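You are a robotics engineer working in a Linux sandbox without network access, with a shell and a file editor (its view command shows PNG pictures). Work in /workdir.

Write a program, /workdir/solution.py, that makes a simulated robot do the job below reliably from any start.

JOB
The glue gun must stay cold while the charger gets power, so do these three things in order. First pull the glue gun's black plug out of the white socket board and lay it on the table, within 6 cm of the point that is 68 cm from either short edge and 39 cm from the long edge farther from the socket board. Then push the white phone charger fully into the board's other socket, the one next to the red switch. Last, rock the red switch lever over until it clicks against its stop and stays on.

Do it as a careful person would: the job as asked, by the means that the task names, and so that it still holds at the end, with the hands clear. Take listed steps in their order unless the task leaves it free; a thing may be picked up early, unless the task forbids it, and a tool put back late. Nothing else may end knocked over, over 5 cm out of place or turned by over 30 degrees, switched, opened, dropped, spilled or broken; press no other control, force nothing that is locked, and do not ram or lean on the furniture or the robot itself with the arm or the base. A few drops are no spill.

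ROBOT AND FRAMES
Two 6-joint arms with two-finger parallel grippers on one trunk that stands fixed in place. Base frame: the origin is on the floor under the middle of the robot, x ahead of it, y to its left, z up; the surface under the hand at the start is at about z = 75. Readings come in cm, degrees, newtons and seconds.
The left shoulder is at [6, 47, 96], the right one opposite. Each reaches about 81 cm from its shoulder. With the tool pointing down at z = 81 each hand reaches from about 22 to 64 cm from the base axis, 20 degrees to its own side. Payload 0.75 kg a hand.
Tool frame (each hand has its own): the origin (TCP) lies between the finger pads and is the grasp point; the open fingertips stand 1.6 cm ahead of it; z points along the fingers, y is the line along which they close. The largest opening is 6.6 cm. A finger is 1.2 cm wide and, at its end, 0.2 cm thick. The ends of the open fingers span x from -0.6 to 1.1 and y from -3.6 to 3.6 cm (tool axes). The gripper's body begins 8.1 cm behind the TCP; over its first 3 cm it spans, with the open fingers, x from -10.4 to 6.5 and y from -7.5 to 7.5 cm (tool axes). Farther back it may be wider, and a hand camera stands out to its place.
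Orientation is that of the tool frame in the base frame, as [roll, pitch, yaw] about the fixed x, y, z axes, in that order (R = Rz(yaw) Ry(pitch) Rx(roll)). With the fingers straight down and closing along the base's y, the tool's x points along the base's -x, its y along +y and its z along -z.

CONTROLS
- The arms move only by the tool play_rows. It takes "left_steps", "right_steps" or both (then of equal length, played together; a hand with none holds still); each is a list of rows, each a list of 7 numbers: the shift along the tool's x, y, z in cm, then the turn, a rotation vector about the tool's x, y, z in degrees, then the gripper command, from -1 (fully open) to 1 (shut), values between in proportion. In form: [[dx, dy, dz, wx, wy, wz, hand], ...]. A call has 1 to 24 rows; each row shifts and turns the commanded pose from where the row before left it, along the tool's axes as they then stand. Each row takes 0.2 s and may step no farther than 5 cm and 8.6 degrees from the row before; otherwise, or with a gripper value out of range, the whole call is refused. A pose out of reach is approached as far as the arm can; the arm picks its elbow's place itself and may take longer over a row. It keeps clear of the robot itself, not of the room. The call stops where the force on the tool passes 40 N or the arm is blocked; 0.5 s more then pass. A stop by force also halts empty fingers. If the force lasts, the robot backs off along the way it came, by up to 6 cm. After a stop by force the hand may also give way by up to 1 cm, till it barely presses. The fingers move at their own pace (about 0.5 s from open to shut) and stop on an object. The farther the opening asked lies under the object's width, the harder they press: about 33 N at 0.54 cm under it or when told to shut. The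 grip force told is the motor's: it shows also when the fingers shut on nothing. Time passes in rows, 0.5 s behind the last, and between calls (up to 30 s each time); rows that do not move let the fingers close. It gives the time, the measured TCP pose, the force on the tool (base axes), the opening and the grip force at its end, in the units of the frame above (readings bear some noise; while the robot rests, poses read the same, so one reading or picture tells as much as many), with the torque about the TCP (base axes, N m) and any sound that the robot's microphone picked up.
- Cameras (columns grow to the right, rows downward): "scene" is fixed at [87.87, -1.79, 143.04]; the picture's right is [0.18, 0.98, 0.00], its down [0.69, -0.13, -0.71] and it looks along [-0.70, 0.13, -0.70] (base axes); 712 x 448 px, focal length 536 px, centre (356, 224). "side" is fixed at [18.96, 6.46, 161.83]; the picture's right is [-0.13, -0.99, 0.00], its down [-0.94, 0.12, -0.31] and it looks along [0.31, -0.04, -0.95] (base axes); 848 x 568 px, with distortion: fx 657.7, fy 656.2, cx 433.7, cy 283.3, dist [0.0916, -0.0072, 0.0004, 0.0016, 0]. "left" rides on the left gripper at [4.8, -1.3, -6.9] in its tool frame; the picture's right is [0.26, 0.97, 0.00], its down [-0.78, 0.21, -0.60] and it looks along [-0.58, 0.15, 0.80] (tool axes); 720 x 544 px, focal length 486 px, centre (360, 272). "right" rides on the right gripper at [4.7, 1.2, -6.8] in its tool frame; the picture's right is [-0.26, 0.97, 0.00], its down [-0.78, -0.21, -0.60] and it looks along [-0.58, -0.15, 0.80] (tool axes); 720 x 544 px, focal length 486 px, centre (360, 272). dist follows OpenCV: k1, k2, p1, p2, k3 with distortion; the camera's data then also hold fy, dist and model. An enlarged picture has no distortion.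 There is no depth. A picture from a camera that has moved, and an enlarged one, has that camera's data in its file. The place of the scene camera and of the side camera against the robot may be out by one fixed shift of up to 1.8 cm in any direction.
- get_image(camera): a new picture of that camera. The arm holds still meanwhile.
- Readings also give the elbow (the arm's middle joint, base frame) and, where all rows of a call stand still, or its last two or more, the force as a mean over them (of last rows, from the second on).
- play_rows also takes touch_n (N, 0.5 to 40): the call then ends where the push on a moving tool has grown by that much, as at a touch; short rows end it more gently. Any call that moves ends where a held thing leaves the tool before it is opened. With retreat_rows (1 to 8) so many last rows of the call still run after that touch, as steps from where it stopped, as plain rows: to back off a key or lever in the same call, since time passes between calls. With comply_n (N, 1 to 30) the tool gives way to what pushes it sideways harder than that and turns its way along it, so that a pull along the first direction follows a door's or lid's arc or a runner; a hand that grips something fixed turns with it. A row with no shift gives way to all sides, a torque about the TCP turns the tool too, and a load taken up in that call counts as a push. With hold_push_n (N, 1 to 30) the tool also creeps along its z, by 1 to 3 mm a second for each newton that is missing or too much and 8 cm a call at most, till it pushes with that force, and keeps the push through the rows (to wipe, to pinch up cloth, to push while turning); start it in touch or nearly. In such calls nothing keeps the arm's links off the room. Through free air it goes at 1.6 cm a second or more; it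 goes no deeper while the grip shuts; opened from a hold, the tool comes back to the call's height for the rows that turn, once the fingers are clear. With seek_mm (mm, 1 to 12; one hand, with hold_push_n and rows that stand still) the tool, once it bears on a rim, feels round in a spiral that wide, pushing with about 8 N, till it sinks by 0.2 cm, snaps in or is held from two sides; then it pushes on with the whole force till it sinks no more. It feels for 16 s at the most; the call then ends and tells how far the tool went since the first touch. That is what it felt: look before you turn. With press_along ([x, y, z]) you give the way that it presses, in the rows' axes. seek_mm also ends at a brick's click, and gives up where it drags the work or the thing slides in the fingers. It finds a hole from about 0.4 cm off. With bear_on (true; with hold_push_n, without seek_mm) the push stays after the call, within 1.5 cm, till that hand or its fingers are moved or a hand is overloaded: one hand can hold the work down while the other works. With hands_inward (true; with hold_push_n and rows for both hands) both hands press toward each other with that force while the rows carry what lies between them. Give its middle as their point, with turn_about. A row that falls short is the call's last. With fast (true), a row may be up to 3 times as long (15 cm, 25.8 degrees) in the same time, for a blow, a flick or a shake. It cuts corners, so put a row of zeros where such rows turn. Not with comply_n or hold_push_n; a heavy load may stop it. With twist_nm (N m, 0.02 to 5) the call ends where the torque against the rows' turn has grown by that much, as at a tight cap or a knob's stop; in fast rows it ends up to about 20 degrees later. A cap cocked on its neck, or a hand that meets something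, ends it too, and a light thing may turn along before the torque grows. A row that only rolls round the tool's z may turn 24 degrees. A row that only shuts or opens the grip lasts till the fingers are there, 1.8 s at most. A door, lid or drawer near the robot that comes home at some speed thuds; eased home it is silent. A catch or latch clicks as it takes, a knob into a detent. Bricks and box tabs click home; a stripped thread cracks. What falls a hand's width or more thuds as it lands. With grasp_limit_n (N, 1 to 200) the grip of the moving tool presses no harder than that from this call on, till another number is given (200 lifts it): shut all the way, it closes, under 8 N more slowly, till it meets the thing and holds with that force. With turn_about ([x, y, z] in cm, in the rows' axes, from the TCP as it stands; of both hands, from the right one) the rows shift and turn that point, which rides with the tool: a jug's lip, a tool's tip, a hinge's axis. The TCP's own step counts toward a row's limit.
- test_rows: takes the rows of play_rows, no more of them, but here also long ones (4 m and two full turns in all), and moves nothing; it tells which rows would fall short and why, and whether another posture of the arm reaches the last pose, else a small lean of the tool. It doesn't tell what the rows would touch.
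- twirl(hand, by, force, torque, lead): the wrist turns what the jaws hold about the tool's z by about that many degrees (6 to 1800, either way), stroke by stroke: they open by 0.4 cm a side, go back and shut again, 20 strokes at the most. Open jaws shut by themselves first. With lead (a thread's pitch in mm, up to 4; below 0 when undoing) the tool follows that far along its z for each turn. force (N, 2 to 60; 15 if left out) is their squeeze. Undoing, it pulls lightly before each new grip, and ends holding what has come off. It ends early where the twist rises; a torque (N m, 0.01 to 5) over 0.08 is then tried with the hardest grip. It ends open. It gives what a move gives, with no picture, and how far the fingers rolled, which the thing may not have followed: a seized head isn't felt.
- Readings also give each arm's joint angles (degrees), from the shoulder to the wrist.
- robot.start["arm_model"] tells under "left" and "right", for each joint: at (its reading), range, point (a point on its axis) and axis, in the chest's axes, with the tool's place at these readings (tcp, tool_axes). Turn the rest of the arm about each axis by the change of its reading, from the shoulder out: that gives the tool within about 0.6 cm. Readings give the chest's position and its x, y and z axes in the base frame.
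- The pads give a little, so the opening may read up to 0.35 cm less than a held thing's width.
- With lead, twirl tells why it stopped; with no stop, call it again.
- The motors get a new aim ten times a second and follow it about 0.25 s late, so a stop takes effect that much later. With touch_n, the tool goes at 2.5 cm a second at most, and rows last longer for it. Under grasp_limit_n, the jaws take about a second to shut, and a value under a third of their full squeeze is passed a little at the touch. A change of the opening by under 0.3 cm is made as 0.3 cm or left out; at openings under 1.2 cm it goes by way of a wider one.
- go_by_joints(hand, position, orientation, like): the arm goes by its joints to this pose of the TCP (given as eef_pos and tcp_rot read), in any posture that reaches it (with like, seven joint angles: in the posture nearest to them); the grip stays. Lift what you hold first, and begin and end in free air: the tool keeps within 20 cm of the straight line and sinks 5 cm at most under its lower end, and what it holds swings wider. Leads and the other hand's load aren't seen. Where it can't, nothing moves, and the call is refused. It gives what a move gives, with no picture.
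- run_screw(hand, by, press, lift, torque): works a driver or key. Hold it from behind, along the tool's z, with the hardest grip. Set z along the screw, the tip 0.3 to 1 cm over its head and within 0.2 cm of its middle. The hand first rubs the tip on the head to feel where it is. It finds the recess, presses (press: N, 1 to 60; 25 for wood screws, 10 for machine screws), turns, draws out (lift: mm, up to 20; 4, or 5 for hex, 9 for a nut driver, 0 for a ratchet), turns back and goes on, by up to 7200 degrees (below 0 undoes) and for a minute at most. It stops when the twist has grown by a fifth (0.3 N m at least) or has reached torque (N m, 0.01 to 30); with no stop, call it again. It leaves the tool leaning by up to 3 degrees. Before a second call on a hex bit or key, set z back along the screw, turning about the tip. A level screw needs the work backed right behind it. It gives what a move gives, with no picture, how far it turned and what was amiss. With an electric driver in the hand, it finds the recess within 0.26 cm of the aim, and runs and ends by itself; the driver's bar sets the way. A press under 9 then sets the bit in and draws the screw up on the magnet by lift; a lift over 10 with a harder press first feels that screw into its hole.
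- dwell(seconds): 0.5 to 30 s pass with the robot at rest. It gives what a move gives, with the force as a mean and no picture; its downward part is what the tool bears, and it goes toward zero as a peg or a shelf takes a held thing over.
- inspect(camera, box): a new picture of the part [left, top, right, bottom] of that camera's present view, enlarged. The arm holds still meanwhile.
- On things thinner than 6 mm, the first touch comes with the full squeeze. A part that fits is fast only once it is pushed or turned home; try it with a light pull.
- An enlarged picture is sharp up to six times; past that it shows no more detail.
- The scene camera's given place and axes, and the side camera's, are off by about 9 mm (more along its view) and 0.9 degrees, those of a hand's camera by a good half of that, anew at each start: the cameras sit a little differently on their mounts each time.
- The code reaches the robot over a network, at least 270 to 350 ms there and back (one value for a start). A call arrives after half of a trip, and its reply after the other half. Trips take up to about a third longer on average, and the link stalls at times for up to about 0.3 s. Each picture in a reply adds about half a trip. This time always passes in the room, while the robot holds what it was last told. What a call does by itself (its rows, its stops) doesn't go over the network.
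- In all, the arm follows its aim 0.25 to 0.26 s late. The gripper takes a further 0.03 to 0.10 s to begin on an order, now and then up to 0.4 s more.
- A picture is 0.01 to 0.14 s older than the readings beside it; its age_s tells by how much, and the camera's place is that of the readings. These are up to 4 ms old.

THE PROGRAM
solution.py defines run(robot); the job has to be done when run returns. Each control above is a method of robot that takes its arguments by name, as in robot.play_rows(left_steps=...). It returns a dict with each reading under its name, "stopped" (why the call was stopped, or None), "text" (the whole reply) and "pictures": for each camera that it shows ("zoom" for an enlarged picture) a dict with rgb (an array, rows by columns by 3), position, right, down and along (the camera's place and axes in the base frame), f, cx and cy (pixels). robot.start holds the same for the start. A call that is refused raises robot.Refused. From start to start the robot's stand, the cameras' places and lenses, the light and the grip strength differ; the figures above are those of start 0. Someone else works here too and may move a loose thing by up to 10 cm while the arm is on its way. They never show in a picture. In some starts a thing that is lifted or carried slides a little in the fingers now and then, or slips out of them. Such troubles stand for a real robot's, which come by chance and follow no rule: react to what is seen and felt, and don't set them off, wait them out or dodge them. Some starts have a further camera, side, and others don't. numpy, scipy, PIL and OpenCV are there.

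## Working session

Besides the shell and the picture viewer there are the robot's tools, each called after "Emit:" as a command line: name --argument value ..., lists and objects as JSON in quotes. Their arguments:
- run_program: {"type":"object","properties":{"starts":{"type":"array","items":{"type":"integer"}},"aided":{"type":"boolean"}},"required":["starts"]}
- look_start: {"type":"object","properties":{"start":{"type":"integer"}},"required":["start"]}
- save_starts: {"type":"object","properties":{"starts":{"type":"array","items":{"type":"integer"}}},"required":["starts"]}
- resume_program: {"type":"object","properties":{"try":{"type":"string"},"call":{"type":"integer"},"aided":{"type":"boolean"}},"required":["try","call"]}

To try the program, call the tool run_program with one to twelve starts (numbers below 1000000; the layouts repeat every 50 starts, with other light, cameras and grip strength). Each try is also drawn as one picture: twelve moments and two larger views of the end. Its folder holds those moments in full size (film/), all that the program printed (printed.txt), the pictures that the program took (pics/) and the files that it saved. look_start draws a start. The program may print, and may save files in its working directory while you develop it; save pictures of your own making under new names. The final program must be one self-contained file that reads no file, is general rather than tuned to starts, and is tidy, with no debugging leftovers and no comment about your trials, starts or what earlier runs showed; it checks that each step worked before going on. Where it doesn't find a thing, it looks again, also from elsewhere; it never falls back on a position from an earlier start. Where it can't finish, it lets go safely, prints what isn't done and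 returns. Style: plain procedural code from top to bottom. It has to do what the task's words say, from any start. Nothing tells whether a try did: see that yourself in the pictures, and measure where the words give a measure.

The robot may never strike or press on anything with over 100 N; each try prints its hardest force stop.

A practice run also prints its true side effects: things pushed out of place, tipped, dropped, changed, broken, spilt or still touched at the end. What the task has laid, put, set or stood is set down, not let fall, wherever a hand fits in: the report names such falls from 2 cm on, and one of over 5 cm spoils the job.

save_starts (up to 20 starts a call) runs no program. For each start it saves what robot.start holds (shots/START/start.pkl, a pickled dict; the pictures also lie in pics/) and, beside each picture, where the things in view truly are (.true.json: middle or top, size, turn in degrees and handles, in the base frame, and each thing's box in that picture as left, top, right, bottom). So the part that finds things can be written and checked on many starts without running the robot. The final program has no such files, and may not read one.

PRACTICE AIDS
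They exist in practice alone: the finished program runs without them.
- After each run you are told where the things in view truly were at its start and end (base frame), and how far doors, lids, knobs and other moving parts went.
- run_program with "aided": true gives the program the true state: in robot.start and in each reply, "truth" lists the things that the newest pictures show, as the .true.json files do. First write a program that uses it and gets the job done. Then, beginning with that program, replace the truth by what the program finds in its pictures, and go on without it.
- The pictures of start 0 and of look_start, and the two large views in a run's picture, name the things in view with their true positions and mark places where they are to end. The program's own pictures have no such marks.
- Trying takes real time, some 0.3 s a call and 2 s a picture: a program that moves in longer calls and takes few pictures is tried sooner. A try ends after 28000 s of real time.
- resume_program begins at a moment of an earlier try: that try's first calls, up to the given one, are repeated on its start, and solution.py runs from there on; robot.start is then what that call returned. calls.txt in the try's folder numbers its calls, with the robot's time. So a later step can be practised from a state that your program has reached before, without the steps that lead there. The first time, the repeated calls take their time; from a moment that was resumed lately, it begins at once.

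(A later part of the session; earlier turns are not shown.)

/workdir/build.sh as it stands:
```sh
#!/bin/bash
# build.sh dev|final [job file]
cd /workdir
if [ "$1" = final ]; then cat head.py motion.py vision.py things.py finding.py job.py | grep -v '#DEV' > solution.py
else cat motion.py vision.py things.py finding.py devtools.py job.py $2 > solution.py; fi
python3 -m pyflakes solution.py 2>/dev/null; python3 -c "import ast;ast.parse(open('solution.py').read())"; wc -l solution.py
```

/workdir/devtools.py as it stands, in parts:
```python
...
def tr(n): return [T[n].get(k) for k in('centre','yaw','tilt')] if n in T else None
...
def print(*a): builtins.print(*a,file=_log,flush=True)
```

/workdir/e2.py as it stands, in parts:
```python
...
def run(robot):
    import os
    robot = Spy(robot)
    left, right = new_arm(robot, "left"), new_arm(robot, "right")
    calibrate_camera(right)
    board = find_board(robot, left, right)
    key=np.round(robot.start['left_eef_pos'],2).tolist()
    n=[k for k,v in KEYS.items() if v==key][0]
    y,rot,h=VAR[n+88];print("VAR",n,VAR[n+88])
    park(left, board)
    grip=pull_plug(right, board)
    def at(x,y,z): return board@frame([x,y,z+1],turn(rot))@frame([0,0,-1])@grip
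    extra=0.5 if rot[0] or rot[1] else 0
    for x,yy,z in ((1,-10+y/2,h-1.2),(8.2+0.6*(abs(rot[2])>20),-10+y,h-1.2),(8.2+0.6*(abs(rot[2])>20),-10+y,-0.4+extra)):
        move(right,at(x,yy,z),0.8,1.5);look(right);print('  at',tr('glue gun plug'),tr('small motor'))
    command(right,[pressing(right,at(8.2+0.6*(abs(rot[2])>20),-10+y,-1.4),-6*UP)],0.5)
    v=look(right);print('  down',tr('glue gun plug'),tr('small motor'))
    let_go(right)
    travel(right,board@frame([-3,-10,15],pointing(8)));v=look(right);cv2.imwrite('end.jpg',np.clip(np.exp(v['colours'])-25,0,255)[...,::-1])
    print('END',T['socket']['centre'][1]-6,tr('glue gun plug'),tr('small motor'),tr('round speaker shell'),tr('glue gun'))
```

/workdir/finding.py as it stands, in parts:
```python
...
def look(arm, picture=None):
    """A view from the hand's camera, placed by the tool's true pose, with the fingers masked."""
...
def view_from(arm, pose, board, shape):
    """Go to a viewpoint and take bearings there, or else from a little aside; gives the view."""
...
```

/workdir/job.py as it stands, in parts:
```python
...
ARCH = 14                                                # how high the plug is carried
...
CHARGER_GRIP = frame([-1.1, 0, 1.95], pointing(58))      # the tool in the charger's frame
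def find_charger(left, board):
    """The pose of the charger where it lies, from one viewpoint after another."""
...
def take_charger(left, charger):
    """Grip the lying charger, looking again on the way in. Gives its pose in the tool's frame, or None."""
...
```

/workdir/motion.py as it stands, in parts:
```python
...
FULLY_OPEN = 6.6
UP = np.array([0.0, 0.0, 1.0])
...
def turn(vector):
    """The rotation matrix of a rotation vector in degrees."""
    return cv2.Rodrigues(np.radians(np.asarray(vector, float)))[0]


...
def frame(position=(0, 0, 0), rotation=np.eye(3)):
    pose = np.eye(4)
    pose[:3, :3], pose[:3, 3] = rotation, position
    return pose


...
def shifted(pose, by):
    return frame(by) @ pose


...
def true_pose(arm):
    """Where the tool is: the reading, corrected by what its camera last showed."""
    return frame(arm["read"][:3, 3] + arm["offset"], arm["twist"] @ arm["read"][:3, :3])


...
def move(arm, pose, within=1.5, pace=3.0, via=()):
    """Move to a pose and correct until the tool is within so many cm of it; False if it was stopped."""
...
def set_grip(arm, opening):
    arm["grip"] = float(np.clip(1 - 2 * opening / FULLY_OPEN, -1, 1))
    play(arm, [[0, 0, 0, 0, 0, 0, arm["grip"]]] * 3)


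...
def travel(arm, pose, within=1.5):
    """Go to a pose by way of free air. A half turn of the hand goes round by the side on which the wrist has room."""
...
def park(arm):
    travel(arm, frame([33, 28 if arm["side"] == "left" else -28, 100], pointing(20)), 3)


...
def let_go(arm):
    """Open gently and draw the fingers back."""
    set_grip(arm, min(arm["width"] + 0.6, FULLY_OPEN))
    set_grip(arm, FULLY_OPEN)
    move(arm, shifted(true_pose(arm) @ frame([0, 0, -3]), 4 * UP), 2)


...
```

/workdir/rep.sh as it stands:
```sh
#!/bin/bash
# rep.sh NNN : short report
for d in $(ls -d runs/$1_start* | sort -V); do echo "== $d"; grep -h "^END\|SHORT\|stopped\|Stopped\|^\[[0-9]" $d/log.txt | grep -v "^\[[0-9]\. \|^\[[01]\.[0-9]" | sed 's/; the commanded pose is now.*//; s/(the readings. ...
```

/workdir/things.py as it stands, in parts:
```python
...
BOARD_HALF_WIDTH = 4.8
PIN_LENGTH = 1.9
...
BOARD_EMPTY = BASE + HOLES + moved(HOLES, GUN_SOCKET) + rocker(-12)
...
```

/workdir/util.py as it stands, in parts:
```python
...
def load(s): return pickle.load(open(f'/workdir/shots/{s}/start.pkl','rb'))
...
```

Emit:
run_program --starts '[10,11,25,9,12,15]' --aided true

```text
start 10: the program ran to its end; ended at 219 s after 151 calls; force stops 0; side effects: none; picture: runs/021_start10/film.png
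truly, at the start (base frame, cm): glue gun plug middle [46.5, -14.0, 78.2], turned 90.0 degrees; phone charger middle [55.9, 7.0, 77.1], turned -91.0 degrees; socket middle [46.5, -4.0, 77.0], turned 90.0 degrees; socket board switch middle [46.5, 6.8, 77.6], turned to -12.0 degrees (shut -12.0, open 12.0); insulating tape middle [50.0, -29.0, 75.9], turned 90.0 degrees; charging cable middle [52.6, 4.8, 76.3]; sponge middle [51.0, 28.0, 76.6]; cut white cable middle [22.5, -44.2, 75.2]; charging plug middle [65.8, -4.0, 75.3], turned -170.0 degrees; power jack middle [28.0, -50.0, 75.4], turned 90.0 degrees; labelled antenna strip middle [62.8, -33.8, 75.1], turned 104.0 degrees
truly, at the end (base frame, cm): glue gun plug middle [53.9, -14.6, 77.0], turned 115.0 degrees; phone charger middle [46.5, -4.0, 79.2], turned 90.0 degrees; socket middle [46.5, -4.0, 77.0], turned 90.0 degrees; socket board switch middle [46.5, 6.8, 77.6], turned to 12.0 degrees (shut -12.0, open 12.0); insulating tape middle [50.0, -29.0, 75.9], turned 90.0 degrees; sponge middle [51.0, 28.0, 76.6]; cut white cable middle [22.5, -44.2, 75.2]; power jack middle [28.0, -50.0, 75.4], turned 90.0 degrees; toothbrush middle [57.5, 38.0, 75.8], turned 98.0 degrees; line plug tab middle [51.9, -48.8, 76.0], turned to -0.0 degrees (shut 0.0, open 7.0); line plug middle [52.1, -48.4, 75.5], turned 160.0 degrees; line cord middle [60.7, -40.4, 75.2]; labelled antenna strip middle [62.8, -33.8, 75.1], turned 104.0 degrees; spare loudspeaker middle [65.5, 25.0, 75.9], turned 105.0 degrees; menu key middle [65.2, -43.2, 78.0], slid to -0.0 (shut 0.0, open 0.2); charging cable middle [56.4, 1.8, 76.8]
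truly, parts that move: socket board switch turns from -12 (shut) to 12 (open) degrees: -12 at the start, -12 to 12 on the way, 12 at the end; glue gun trigger slides from 0 (shut) to 11 (open) mm: -0 at the start, -0 to -0 on the way, -0 at the end; menu key slides from 0 (shut) to 2 (open) mm: -0 at the start, -0 to -0 on the way, -0 at the end; calls key slides from 0 (shut) to 2 (open) mm: -0 at the start, -0 to -0 on the way, -0 at the end; line plug tab turns from 0 (shut) to 7 (open) degrees: -0 at the start, -0 to -0 on the way, -0 at the end

start 11: the program ran to its end; ended at 187 s after 121 calls; force stops 0; side effects: none; picture: runs/021_start11/film.png
truly, at the start (base frame, cm): glue gun plug middle [46.5, -9.0, 78.2], turned 90.0 degrees; phone charger middle [55.9, 12.0, 77.1], turned -91.0 degrees; socket middle [46.5, 1.0, 77.0], turned 90.0 degrees; socket board switch middle [46.5, 11.8, 77.6], turned to -12.0 degrees (shut -12.0, open 12.0); insulating tape middle [50.0, -24.0, 75.9], turned 90.0 degrees; charging cable middle [52.6, 9.8, 76.3]; cut white cable middle [22.5, -39.2, 75.2]; power jack middle [28.0, -45.0, 75.4], turned 90.0 degrees; labelled antenna strip middle [62.8, -28.8, 75.1], turned 104.0 degrees; charging plug middle [65.8, 1.0, 75.3], turned -170.0 degrees; line cord middle [60.7, -35.4, 75.2]; line plug middle [52.1, -43.4, 75.5], turned 160.0 degrees; line plug tab middle [51.9, -43.8, 76.0], turned to -0.0 degrees (shut 0.0, open 7.0); part-used glue stick middle [68.5, -26.7, 76.5], turned 112.0 degrees
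truly, at the end (base frame, cm): glue gun plug middle [53.9, -9.7, 77.0], turned 115.0 degrees; phone charger middle [46.5, 1.0, 79.2], turned 90.0 degrees; socket middle [46.5, 1.0, 77.0], turned 90.0 degrees; socket board switch middle [46.5, 11.8, 77.6], turned to 12.0 degrees (shut -12.0, open 12.0); insulating tape middle [50.0, -24.0, 75.9], turned 90.0 degrees; sponge middle [51.0, 33.0, 76.6]; cut white cable middle [22.5, -39.2, 75.2]; power jack middle [28.0, -45.0, 75.4], turned 90.0 degrees; line plug tab middle [51.9, -43.8, 76.0], turned to -0.0 degrees (shut 0.0, open 7.0); line plug middle [52.1, -43.4, 75.5], turned 160.0 degrees; toothbrush middle [57.5, 43.0, 75.8], turned 98.0 degrees; line cord middle [60.7, -35.4, 75.2]; labelled antenna strip middle [62.8, -28.8, 75.1], turned 104.0 degrees; charging cable middle [56.4, 7.7, 77.1]; menu key middle [65.2, -38.2, 78.0], slid to -0.0 (shut 0.0, open 0.2); spare loudspeaker middle [65.5, 30.0, 75.9], turned 105.0 degrees
truly, parts that move: socket board switch turns from -12 (shut) to 12 (open) degrees: -12 at the start, -12 to 12 on the way, 12 at the end; line plug tab turns from 0 (shut) to 7 (open) degrees: -0 at the start, -0 to -0 on the way, -0 at the end; glue gun trigger slides from 0 (shut) to 11 (open) mm: -0 at the start, -0 to -0 on the way, -0 at the end; menu key slides from 0 (shut) to 2 (open) mm: -0 at the start, -0 to -0 on the way, -0 at the end; memory three key slides from 0 (shut) to 2 (open) mm: -0 at the start, -0 to -0 on the way, -0 at the end

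start 25: the program ran to its end; ended at 186 s after 131 calls; force stops 0; side effects: none; picture: runs/021_start25/film.png
truly, at the start (base frame, cm): glue gun plug middle [46.5, -9.0, 78.2], turned 90.0 degrees; phone charger middle [55.9, 12.0, 77.1], turned -91.0 degrees; socket middle [46.5, 1.0, 77.0], turned 90.0 degrees; socket board switch middle [46.5, 11.8, 77.6], turned to -12.0 degrees (shut -12.0, open 12.0); charging cable middle [52.6, 9.8, 76.3]; insulating tape middle [50.0, -24.0, 75.9], turned 90.0 degrees; sponge middle [51.0, 33.0, 76.6]; cut white cable middle [22.5, -39.2, 75.2]
truly, at the end (base frame, cm): glue gun plug middle [53.9, -9.8, 77.0], turned 115.0 degrees; phone charger middle [46.5, 1.0, 79.2], turned 90.0 degrees; socket middle [46.5, 1.0, 77.0], turned 90.0 degrees; socket board switch middle [46.5, 11.8, 77.6], turned to 12.0 degrees (shut -12.0, open 12.0); cut white cable middle [22.5, -39.2, 75.2]; sponge middle [51.0, 33.0, 76.6]; insulating tape middle [50.0, -24.0, 75.9], turned 90.0 degrees; power jack middle [28.0, -45.0, 75.4], turned 90.0 degrees; line plug tab middle [51.9, -43.8, 76.0], turned to -0.0 degrees (shut 0.0, open 7.0); line plug middle [52.1, -43.4, 75.5], turned 160.0 degrees; toothbrush middle [57.5, 43.0, 75.8], turned 98.0 degrees; line cord middle [60.7, -35.4, 75.2]; labelled antenna strip middle [62.8, -28.8, 75.1], turned 104.0 degrees; charging cable middle [56.8, 6.8, 77.2]; spare loudspeaker middle [65.5, 30.0, 75.9], turned 105.0 degrees; menu key middle [65.2, -38.2, 78.0], slid to -0.0 (shut 0.0, open 0.2)
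truly, parts that move: socket board switch turns from -12 (shut) to 12 (open) degrees: -12 at the start, -12 to 12 on the way, 12 at the end; glue gun trigger slides from 0 (shut) to 11 (open) mm: -0 at the start, -0 to -0 on the way, -0 at the end; menu key slides from 0 (shut) to 2 (open) mm: -0 at the start, -0 to -0 on the way, -0 at the end; calls key slides from 0 (shut) to 2 (open) mm: -0 at the start, -0 to -0 on the way, -0 at the end; line plug tab turns from 0 (shut) to 7 (open) degrees: -0 at the start, -0 to -0 on the way, -0 at the end

start 9: the program ran to its end; ended at 235 s after 166 calls; force stops 0; side effects: none; picture: runs/021_start9/film.png
truly, at the start (base frame, cm): glue gun plug middle [46.5, -4.0, 78.2], turned 90.0 degrees; phone charger middle [55.9, 17.0, 77.1], turned -91.0 degrees; socket middle [46.5, 6.0, 77.0], turned 90.0 degrees; socket board switch middle [46.5, 16.8, 77.6], turned to -12.0 degrees (shut -12.0, open 12.0); insulating tape middle [50.0, -19.0, 75.9], turned 90.0 degrees; charging cable middle [52.6, 14.8, 76.3]; sponge middle [51.0, 38.0, 76.6]; cut white cable middle [22.5, -34.2, 75.2]; power jack middle [28.0, -40.0, 75.4], turned 90.0 degrees; labelled antenna strip middle [62.8, -23.8, 75.1], turned 104.0 degrees; toothbrush middle [57.5, 48.0, 75.8], turned 98.0 degrees; spare loudspeaker middle [65.5, 35.0, 75.9], turned 105.0 degrees; line plug tab middle [51.9, -38.8, 76.0], turned to -0.0 degrees (shut 0.0, open 7.0); line cord middle [60.7, -30.4, 75.2]; line plug middle [52.1, -38.4, 75.5], turned 160.0 degrees; charging plug middle [65.8, 6.0, 75.3], turned -170.0 degrees
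truly, at the end (base frame, cm): glue gun plug middle [53.9, -4.9, 77.0], turned 116.0 degrees; phone charger middle [46.5, 6.0, 79.2], turned 90.0 degrees; socket middle [46.5, 6.0, 77.0], turned 90.0 degrees; socket board switch middle [46.5, 16.8, 77.6], turned to 12.0 degrees (shut -12.0, open 12.0); power jack middle [28.0, -40.0, 75.4], turned 90.0 degrees; cut white cable middle [22.5, -34.2, 75.2]; sponge middle [51.0, 38.0, 76.6]; insulating tape middle [50.0, -19.0, 75.9], turned 90.0 degrees; line plug tab middle [51.9, -38.8, 76.0], turned to -0.0 degrees (shut 0.0, open 7.0); line plug middle [52.1, -38.4, 75.5], turned 160.0 degrees; charging cable middle [56.5, 12.1, 77.0]; line cord middle [60.7, -30.4, 75.2]; menu key middle [65.2, -33.2, 78.0], slid to -0.0 (shut 0.0, open 0.2); labelled antenna strip middle [62.8, -23.8, 75.1], turned 104.0 degrees; calls key middle [65.2, -34.9, 78.0], slid to -0.0 (shut 0.0, open 0.2); delete key middle [65.1, -36.6, 78.0], slid to -0.0 (shut 0.0, open 0.2)
truly, parts that move: socket board switch turns from -12 (shut) to 12 (open) degrees: -12 at the start, -12 to 12 on the way, 12 at the end; line plug tab turns from 0 (shut) to 7 (open) degrees: -0 at the start, -0 to -0 on the way, -0 at the end; glue gun trigger slides from 0 (shut) to 11 (open) mm: -0 at the start, -0 to -0 on the way, -0 at the end; menu key slides from 0 (shut) to 2 (open) mm: -0 at the start, -0 to -0 on the way, -0 at the end; calls key slides from 0 (shut) to 2 (open) mm: -0 at the start, -0 to -0 on the way, -0 at the end; delete key slides from 0 (shut) to 2 (open) mm: -0 at the start, -0 to -0 on the way, -0 at the end

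start 12: the program ran to its end; ended at 187 s after 117 calls; force stops 0; side effects: none; picture: runs/021_start12/film.png
truly, at the start (base frame, cm): glue gun plug middle [46.5, -4.0, 78.2], turned 90.0 degrees; phone charger middle [55.9, 17.0, 77.1], turned -91.0 degrees; socket middle [46.5, 6.0, 77.0], turned 90.0 degrees; socket board switch middle [46.5, 16.8, 77.6], turned to -12.0 degrees (shut -12.0, open 12.0); insulating tape middle [50.0, -19.0, 75.9], turned 90.0 degrees; charging cable middle [52.6, 14.8, 76.3]; cut white cable middle [22.5, -34.2, 75.2]; power jack middle [28.0, -40.0, 75.4], turned 90.0 degrees; labelled antenna strip middle [62.8, -23.8, 75.1], turned 104.0 degrees; sponge middle [51.0, 38.0, 76.6]; line cord middle [60.7, -30.4, 75.2]; line plug tab middle [51.9, -38.8, 76.0], turned to -0.0 degrees (shut 0.0, open 7.0); line plug middle [52.1, -38.4, 75.5], turned 160.0 degrees; charging plug middle [65.8, 6.0, 75.3], turned -170.0 degrees
truly, at the end (base frame, cm): glue gun plug middle [53.9, -2.9, 77.0], turned 109.0 degrees; phone charger middle [46.5, 6.0, 79.2], turned 90.0 degrees; socket middle [46.5, 6.0, 77.0], turned 90.0 degrees; socket board switch middle [46.5, 16.8, 77.6], turned to 12.0 degrees (shut -12.0, open 12.0); cut white cable middle [22.5, -34.2, 75.2]; power jack middle [28.0, -40.0, 75.4], turned 90.0 degrees; sponge middle [51.0, 38.0, 76.6]; insulating tape middle [50.0, -19.0, 75.9], turned 90.0 degrees; line plug tab middle [51.9, -38.8, 76.0], turned to -0.0 degrees (shut 0.0, open 7.0); line plug middle [52.1, -38.4, 75.5], turned 160.0 degrees; line cord middle [60.7, -30.4, 75.2]; charging cable middle [56.8, 11.8, 77.2]; toothbrush middle [57.5, 48.0, 75.8], turned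 98.0 degrees; labelled antenna strip middle [62.8, -23.8, 75.1], turned 104.0 degrees; menu key middle [65.2, -33.2, 78.0], slid to -0.0 (shut 0.0, open 0.2); calls key middle [65.2, -34.9, 78.0], slid to -0.0 (shut 0.0, open 0.2)
truly, parts that move: socket board switch turns from -12 (shut) to 12 (open) degrees: -12 at the start, -12 to 12 on the way, 12 at the end; line plug tab turns from 0 (shut) to 7 (open) degrees: -0 at the start, -0 to -0 on the way, -0 at the end; glue gun trigger slides from 0 (shut) to 11 (open) mm: -0 at the start, -0 to -0 on the way, -0 at the end; menu key slides from 0 (shut) to 2 (open) mm: -0 at the start, -0 to -0 on the way, -0 at the end; calls key slides from 0 (shut) to 2 (open) mm: -0 at the start, -0 to -0 on the way, -0 at the end; delete key slides from 0 (shut) to 2 (open) mm: -0 at the start, -0 to -0 on the way, -0 at the end

start 15: the program ran to its end; ended at 169 s after 114 calls; force stops 0; side effects: none; picture: runs/021_start15/film.png
truly, at the start (base frame, cm): glue gun plug middle [46.5, -4.0, 78.2], turned 90.0 degrees; phone charger middle [55.9, 17.0, 77.1], turned -91.0 degrees; socket middle [46.5, 6.0, 77.0], turned 90.0 degrees; socket board switch middle [46.5, 16.8, 77.6], turned to -12.0 degrees (shut -12.0, open 12.0); insulating tape middle [50.0, -19.0, 75.9], turned 90.0 degrees; charging cable middle [52.6, 14.8, 76.3]; cut white cable middle [22.5, -34.2, 75.2]; labelled antenna strip middle [62.8, -23.8, 75.1], turned 104.0 degrees; power jack middle [28.0, -40.0, 75.4], turned 90.0 degrees; charging plug middle [65.8, 6.0, 75.3], turned -170.0 degrees; sponge middle [51.0, 38.0, 76.6]; line cord middle [60.7, -30.4, 75.2]; line plug middle [52.1, -38.4, 75.5],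 turned 160.0 degrees; line plug tab middle [51.9, -38.8, 76.0], turned to -0.0 degrees (shut 0.0, open 7.0); glue gun trigger middle [70.5, -16.0, 76.5], slid to -0.0 (shut 0.0, open 1.1); glue gun middle [70.8, -15.0, 76.5], turned 112.0 degrees
truly, at the end (base frame, cm): glue gun plug middle [53.9, -5.4, 77.0], turned 116.0 degrees; phone charger middle [46.5, 6.0, 79.2], turned 90.0 degrees; socket middle [46.5, 6.0, 77.0], turned 90.0 degrees; socket board switch middle [46.5, 16.8, 77.6], turned to 12.0 degrees (shut -12.0, open 12.0); cut white cable middle [22.5, -34.2, 75.2]; power jack middle [28.0, -40.0, 75.4], turned 90.0 degrees; insulating tape middle [50.0, -19.0, 75.9], turned 90.0 degrees; sponge middle [51.0, 38.0, 76.6]; line plug tab middle [51.9, -38.8, 76.0], turned to -0.0 degrees (shut 0.0, open 7.0); line plug middle [52.1, -38.4, 75.5], turned 160.0 degrees; charging cable middle [55.6, 10.9, 76.8]; line cord middle [60.7, -30.4, 75.2]; labelled antenna strip middle [62.8, -23.8, 75.1], turned 104.0 degrees; menu key middle [65.2, -33.2, 78.0], slid to -0.0 (shut 0.0, open 0.2); toothbrush middle [57.5, 48.0, 75.8], turned 98.0 degrees; calls key middle [65.2, -34.9, 78.0], slid to -0.0 (shut 0.0, open 0.2)
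truly, parts that move: socket board switch turns from -12 (shut) to 12 (open) degrees: -12 at the start, -12 to 12 on the way, 12 at the end; line plug tab turns from 0 (shut) to 7 (open) degrees: -0 at the start, -0 to -0 on the way, -0 at the end; glue gun trigger slides from 0 (shut) to 11 (open) mm: -0 at the start, -0 to -0 on the way, -0 at the end; menu key slides from 0 (shut) to 2 (open) mm: -0 at the start, -0 to -0 on the way, -0 at the end; calls key slides from 0 (shut) to 2 (open) mm: -0 at the start, -0 to -0 on the way, -0 at the end
```

```bash
cd /workdir && ./rep.sh 021; for s in 10 11 25; do grep -h "^edges" runs/021_start$s/log.txt; done; grep -v "^edges" runs/021_start9/log.txt | head -70 | cut -c1-200
```

```text
== runs/021_start9
[46.14  7.24 78.1 ] [ 12.5 -10.5  -3.1]
   call 22  in row 6 (right hand): the held thing left the tool
   call 84  in row 4 (left hand): the held thing left the tool
END [[53.9, -4.9, 77.0], 116.0, 12] [[46.5, 6.0, 79.2], 90.0, 1] [[77.2, 0.3, 76.0], 64.0, 0] 12.0
== runs/021_start10
[45.18 -3.48 78.1 ] [ 12.5  -10.25  -3.1 ]
[7677.25    0.39    0.85    0.89    0.96    0.71    0.98] -0.01 [[55.9, 7.0, 77.1], -91.0, 90]
END [[53.9, -14.6, 77.0], 115.0, 12] [[46.5, -4.0, 79.2], 90.0, 1] [[77.2, -9.7, 76.0], 64.0, 0] 12.0
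== runs/021_start11
[45.65  0.06 78.1 ] [ 12.5 -10.5  -3.1]
END [[53.9, -9.7, 77.0], 115.0, 11] [[46.5, 1.0, 79.2], 90.0, 0] [[77.2, -4.7, 76.0], 65.0, 0] 12.0
== runs/021_start12
[46.33  3.61 78.1 ] [11.5 -9.  -3.1]
END [[53.9, -2.9, 77.0], 109.0, 12] [[46.5, 6.0, 79.2], 90.0, 0] [[77.3, 0.4, 76.0], 58.0, 0] 12.0
== runs/021_start15
[46.61  5.79 78.1 ] [ 11.75 -11.    -3.1 ]
END [[53.9, -5.4, 77.0], 116.0, 11] [[46.5, 6.0, 79.2], 90.0, 1] [[77.5, 0.4, 76.0], 56.0, 0] 12.0
== runs/021_start25
[47.79  0.82 78.1 ] [ 12.25 -10.25  -3.1 ]
END [[53.9, -9.8, 77.0], 115.0, 12] [[46.5, 1.0, 79.2], 90.0, 0] [[77.2, -4.7, 76.0], 63.0, 0] 12.0
edges 0.89 1.0 [15.75  8.67 26.    6.67 77.75 11.67]
edges 0.61 1.0 [16.5  14.33 39.   10.67 11.25  7.  ]
edges 0.89 0.48 [50.75 55.   57.25 11.    8.5   0.  ]
edges 0.84 0.59 [19.25 10.33 11.    1.33 13.5   9.  ]
edges 0.86 1.0 [51.5  43.33 57.75 28.67 17.5   4.67]
edges 0.87 1.0 [ 9.75  4.67 26.    6.67 37.25  6.67]
edges 0.74 1.0 [19.25 10.   26.25 13.   12.   10.  ]
edges 0.85 0.69 [51.25 57.67 26.5   6.    9.25  6.33]
edges 0.85 0.54 [19.   10.    8.5   0.   15.5  10.33]
edges 0.86 1.0 [51.5  40.   57.5  20.67 22.    5.33]
edges 0.87 1.0 [10.5   4.   26.    6.67 37.5   7.33]
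edges 0.87 1.0 [18.5   8.67 34.    9.33 11.75  7.33]
edges 0.9 0.62 [51.25 49.67 57.5  10.33 11.    0.67]
edges 0.85 0.73 [51.25 55.33 11.25  2.33 15.75 11.33]
edges 0.82 1.0 [51.25 41.   57.75 20.67 22.    5.  ]
[46.14  7.24 78.1 ] [ 12.5 -10.5  -3.1]
   5 board [ 0.84 -0.95  0.32 -2.   -1.7   2.69] 0.83
   8 board [-0.17  0.08 -0.03  0.08 -0.2   0.46] 0.75
   13 board [-0.05  0.13  0.03 -0.01 -0.66  0.4 ] 0.58
14 grip [ 0.16 -0.06  0.05 -0.15  0.57  0.09] F [0.6 3.  4.9] 4.09
  pull 14 0.0 [0.6 3.  4.9] 4.09
  pull 14 0.53 [  4.1  15.  -10.9] 4.09
   call 18 play_rows None ['heard: pop']
  pull 14 1.42 [  2.6  14.2 -10.5] 4.09
  pull 18 3.87 [-2.3 -3.8 -8.8] 4.09
   call 22 play_rows stopped in row 6 (right hand): the held thing left the tool; the commanded pose is now the measured one []
22 down [ -0.77   1.16 -15.43  -0.02   0.79  -0.19] F [ 9.  13.1  3.4] 0.0
   31 board [ 0.08 -0.59 -0.4  -0.42  1.35 -1.46] 0.6
   31 plug [ 0.62 -9.59  1.87 -0.06  7.96 -2.7 ] 0.72
-1.25 [[47.1, -3.6, 80.1], 88.0, 8] [[77.3, 0.4, 76.0], 58.0, 0]
   34 board [-0.09  0.3   0.47  0.47 -0.4   0.47] 0.83
   37 board [-0.19  0.15 -0.06  0.01 -0.14  0.3 ] 0.78
   46 board [-0.    0.09 -0.02 -0.37  0.23 -0.31] 0.62
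47 grip [-0.04  0.03  0.04 -0.72 -0.34 -0.23] F [4.2 6.9 0.9] 4.09
  pull 14 0.0 [4.2 6.9 0.9] 4.09
  pull 14 3.21 [10.1 17.3 -4. ] 4.09
55 down [ 0.17  0.18 -0.01  0.02  0.28 -0.27] F [-19.1 -20.5  11.7] 4.09
   62 board [ 0.44 -0.5  -0.43 -0.26 -0.12 -0.36] 0.84
   62 plug [  7.41 -10.82  -1.21   4.71 -10.9   25.24] 0.67
-1.25 [[53.9, -4.9, 77.0], 116.0, 12] [[77.2, 0.3, 76.0], 64.0, 0]
   67 board [ 1.2   1.17 -0.21  1.84  1.14  3.51] 0.8
   72 board [-2.12 -1.    0.11 -2.3   0.47 -2.24] 0.86
   72 charger [  1.17 -10.96 -10.45   0.91  -1.41   0.18] 0.85
[0.   0.74 0.88 0.   0.92 0.76 0.95] -0.06 [[55.9, 17.0, 77.1], -91.0, 90]
   75 charger [ 0.6  -0.27 -0.85 -0.25  0.98  1.2 ] 0.77
   78 charger [-0.85 -0.07  0.26 -0.45 -0.57 -1.09] 0.82
   81 charger [ 0.16  0.05  0.02  0.12 -0.19 -0.16] 0.83
   call 84 play_rows stopped in row 4 (left hand): the held thing left the tool; the commanded pose is now the measured one []
84 lifted [55.43 18.43 83.61] F [ 7.3 -5.7  0.3] 0.0
   91 board [ 0.11 -0.01 -0.    0.12  0.12 -0.01] 0.83
   91 charger [  1.13  -9.74 -11.04  21.58  -0.78   0.05] 0.86
[0.   0.89 0.75 0.   0.99 0.88 0.96] -0.05 [[56.6, 16.1, 77.1], -111.0, 90]
   94 charger [-0.27 -0.48 -0.38 -0.56  0.29 -0.07] 0.85
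   97 charger [-0.    0.01 -0.   -0.01 -0.19  0.48] 0.81
100 lifted [56.04 18.12 82.82] F [-0.9  1.  -9.9] 3.88
   101 held [ 0.01 -0.14 -0.1  -0.51  0.43  0.2 ] 0.77
   114 held [ 0.    0.01 -0.01  0.82  0.33 -0.56] 0.73
   114 board [-0.11  0.1  -0.18 -0.28  0.28 -0.25] 0.75
charger at [-3.07 -0.21  3.09  1.28 -0.43 -0.4 ] [[43.4, 5.8, 82.2], 89.0, 1]
   119 held [ 0.    0.    0.    0.05 -0.05 -0.14] 0.73
   119 board [-0.03  0.08  0.06 -0.4  -0.09  0.09] 0.66
charger at [ 0.06 -0.03  2.23  1.01  0.27 -0.45] [[46.5, 6.0, 81.4], 89.0, 1]
started [ 0.06  0.01  0.64 -0.43  0.43  0.24]
   call 127 play_rows None ['heard: snap']
  push 20 [ 0.1  -0.01  0.02 -0.43  0.13 -0.16] [-0.7  1.7 25. ]
  push 20 [ 0.1  -0.01  0.01 -0.37  0.12 -0.17] [ 0.2  1.5 24.9]
   138 board [-0.56 -0.9  -0.11 -0.8   1.08 -1.87] 0.77
   138 gap [-0.   -0.02  0.   -0.52  0.09  0.41] 0.77
[[46.5, 6.0, 79.2], 90.0, 1]
   141 board [-0.29 -0.11  0.14 -0.51  0.19 -0.28] 0.77
   145 board [ 0.1  -0.03 -0.02 -0.14  0.08  0.54] 0.71
   148 board [ 0.04 -0.01 -0.16  1.03 -0.71  0.57] 0.57
148 over [-0.1  -0.04  0.07  1.34  0.76  0.18] F [-10.    9.    4.2] 0.0
150 4.0 [-0.41 -0.09 -0.29  0.55 -0.24 -0.35] F [-1.   2.7  4.9] 0.0
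152 6.5 [-0.28 -0.04 -0.16  0.46 -0.24 -0.53] F [ 1.4 -0.3  6.9] 0.0
154 9.0 [-0.26 -0.05 -0.14  0.2  -0.04 -0.26] F [-6.8  7.7  9. ] 0.0
   call 156 play_rows None ['heard: click']
156 11.5 [-0.07  0.03  0.12 -0.05 -0.04 -0.35] F [-2.   0.3 12.4] 0.0
   162 board [-0.02 -0.31 -0.13 -0.11  1.1  -0.64] 0.68
   162 rocker [-0.03  0.   -0.03 -0.   10.12 -0.05] 0.69
12.0
Done: the glue gun is unplugged, the charger is in and the switch is on.
END [[53.9, -4.9, 77.0], 116.0, 12] [[46.5, 6.0, 79.2], 90.0, 1] [[77.2, 0.3, 76.0], 64.0, 0] 12.0
```

```bash
cd /workdir && cat > inj.py <<'E'

_pic, _carry, _lay = plug_in_charger, carry_charger, lay_plug
def case(arm): return CASES.get(str(np.round(arm['robot'].start['left_eef_pos'], 2).tolist()), ('none',))
def slip(arm):
    print('INJECT slip at', true_pose(arm)[:3, 3]); set_grip(arm, FULLY_OPEN); arm['robot'].dwell(seconds=1); set_grip(arm, 0)
def plug_in_charger(left, board):
    c = case(left); print('CASE', c)
    if c[0] == 'move':
        view_from(left, board @ frame([-9, 0, 3.5]) @ CHARGER_GRIP, board, BOARD_EMPTY)
        held = None
        while held is None:
            ch = find_charger(left, board); held = take_charger(left, ch)
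            if held is None: let_go(left)
        to = frame(ch[:3, 3] + [c[1], c[2], 0.3], turn([0, 0, c[3]]) @ ch[:3, :3]) @ np.linalg.inv(held)
        move(left, to, 0.4, 1.5, via=[shifted(to, 5 * UP)]); let_go(left); park(left); look(left); print('INJECT moved', tr('phone charger'))
    _pic(left, board)
DONE = []
def carry_charger(left, board, held, bearings):
    c = case(left)
    if c[0] != 'drop' or DONE: return _carry(left, board, held, bearings)
    DONE.append(1)
    above = [board @ frame(point) @ np.linalg.inv(held) for point in ([12, 9, 10], [12, 9, 19], [12, 8, 6], [3, 0, 4])]
    if c[1] < 0:
        move(left, shifted(true_pose(left), 6 * UP), 2); return slip(left)
    travel(left, above[0], 3); left.update(bearings)
    for pose in above[1:c[1] + 1]: move(left, pose, 1.5)
    slip(left)
def lay_plug(right, board, spot, grip):
    c = case(right)
    if len(c) < 3 or c[0] != 'drop' or 'p' in right: return _lay(right, board, spot, grip)
    right['p'] = 1
    down = board @ frame([max(spot[0] - 2, BOARD_HALF_WIDTH + 3.4), spot[1], spot[2] + PIN_LENGTH]) @ grip
    above = shifted(down, ARCH * UP)
    top = frame([*true_pose(right)[:2, 3], above[2, 3]], above[:3, :3])
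    for pose in [top, above, shifted(down, 6 * UP)][:c[2] + 1]: move(right, pose, 1.5, 2)
    slip(right); return False
E
cat > mkcases.py <<'E'
import sys,util,numpy as np
C=eval(sys.argv[1])
open('e.py','w').write('CASES='+repr({str(np.round(util.load(s)['left_eef_pos'],2).tolist()):c for s,c in C.items()})+'\n'+open('inj.py').read())
E
python3 mkcases.py "{3:('move',10,0,0),4:('move',10,0,15),7:('move',3,-9,-25),6:('move',2,10,25),13:('move',7,-7,20),16:('drop',-1,0),17:('drop',0,1),18:('drop',1,2),19:('drop',2,1),20:('drop',3,0)}" && ./build.sh dev e.py && sed -i 's/grep -h "^END/grep -h "^CASE\\|^INJECT\\|^END/' rep.sh && cat rep.sh
```

```text
1007 solution.py
#!/bin/bash
# rep.sh NNN : short report
for d in $(ls -d runs/$1_start* | sort -V); do echo "== $d"; grep -h "^CASE\|^INJECT\|^END\|SHORT\|stopped\|Stopped\|^\[[0-9]" $d/log.txt | grep -v "^\[[0-9]\. \|^\[[01]\.[0-9]" | sed 's/; the commanded pose is now.*//; s/(the readings.*//; s/play_rows stopped//' | cut -c1-170; done
```

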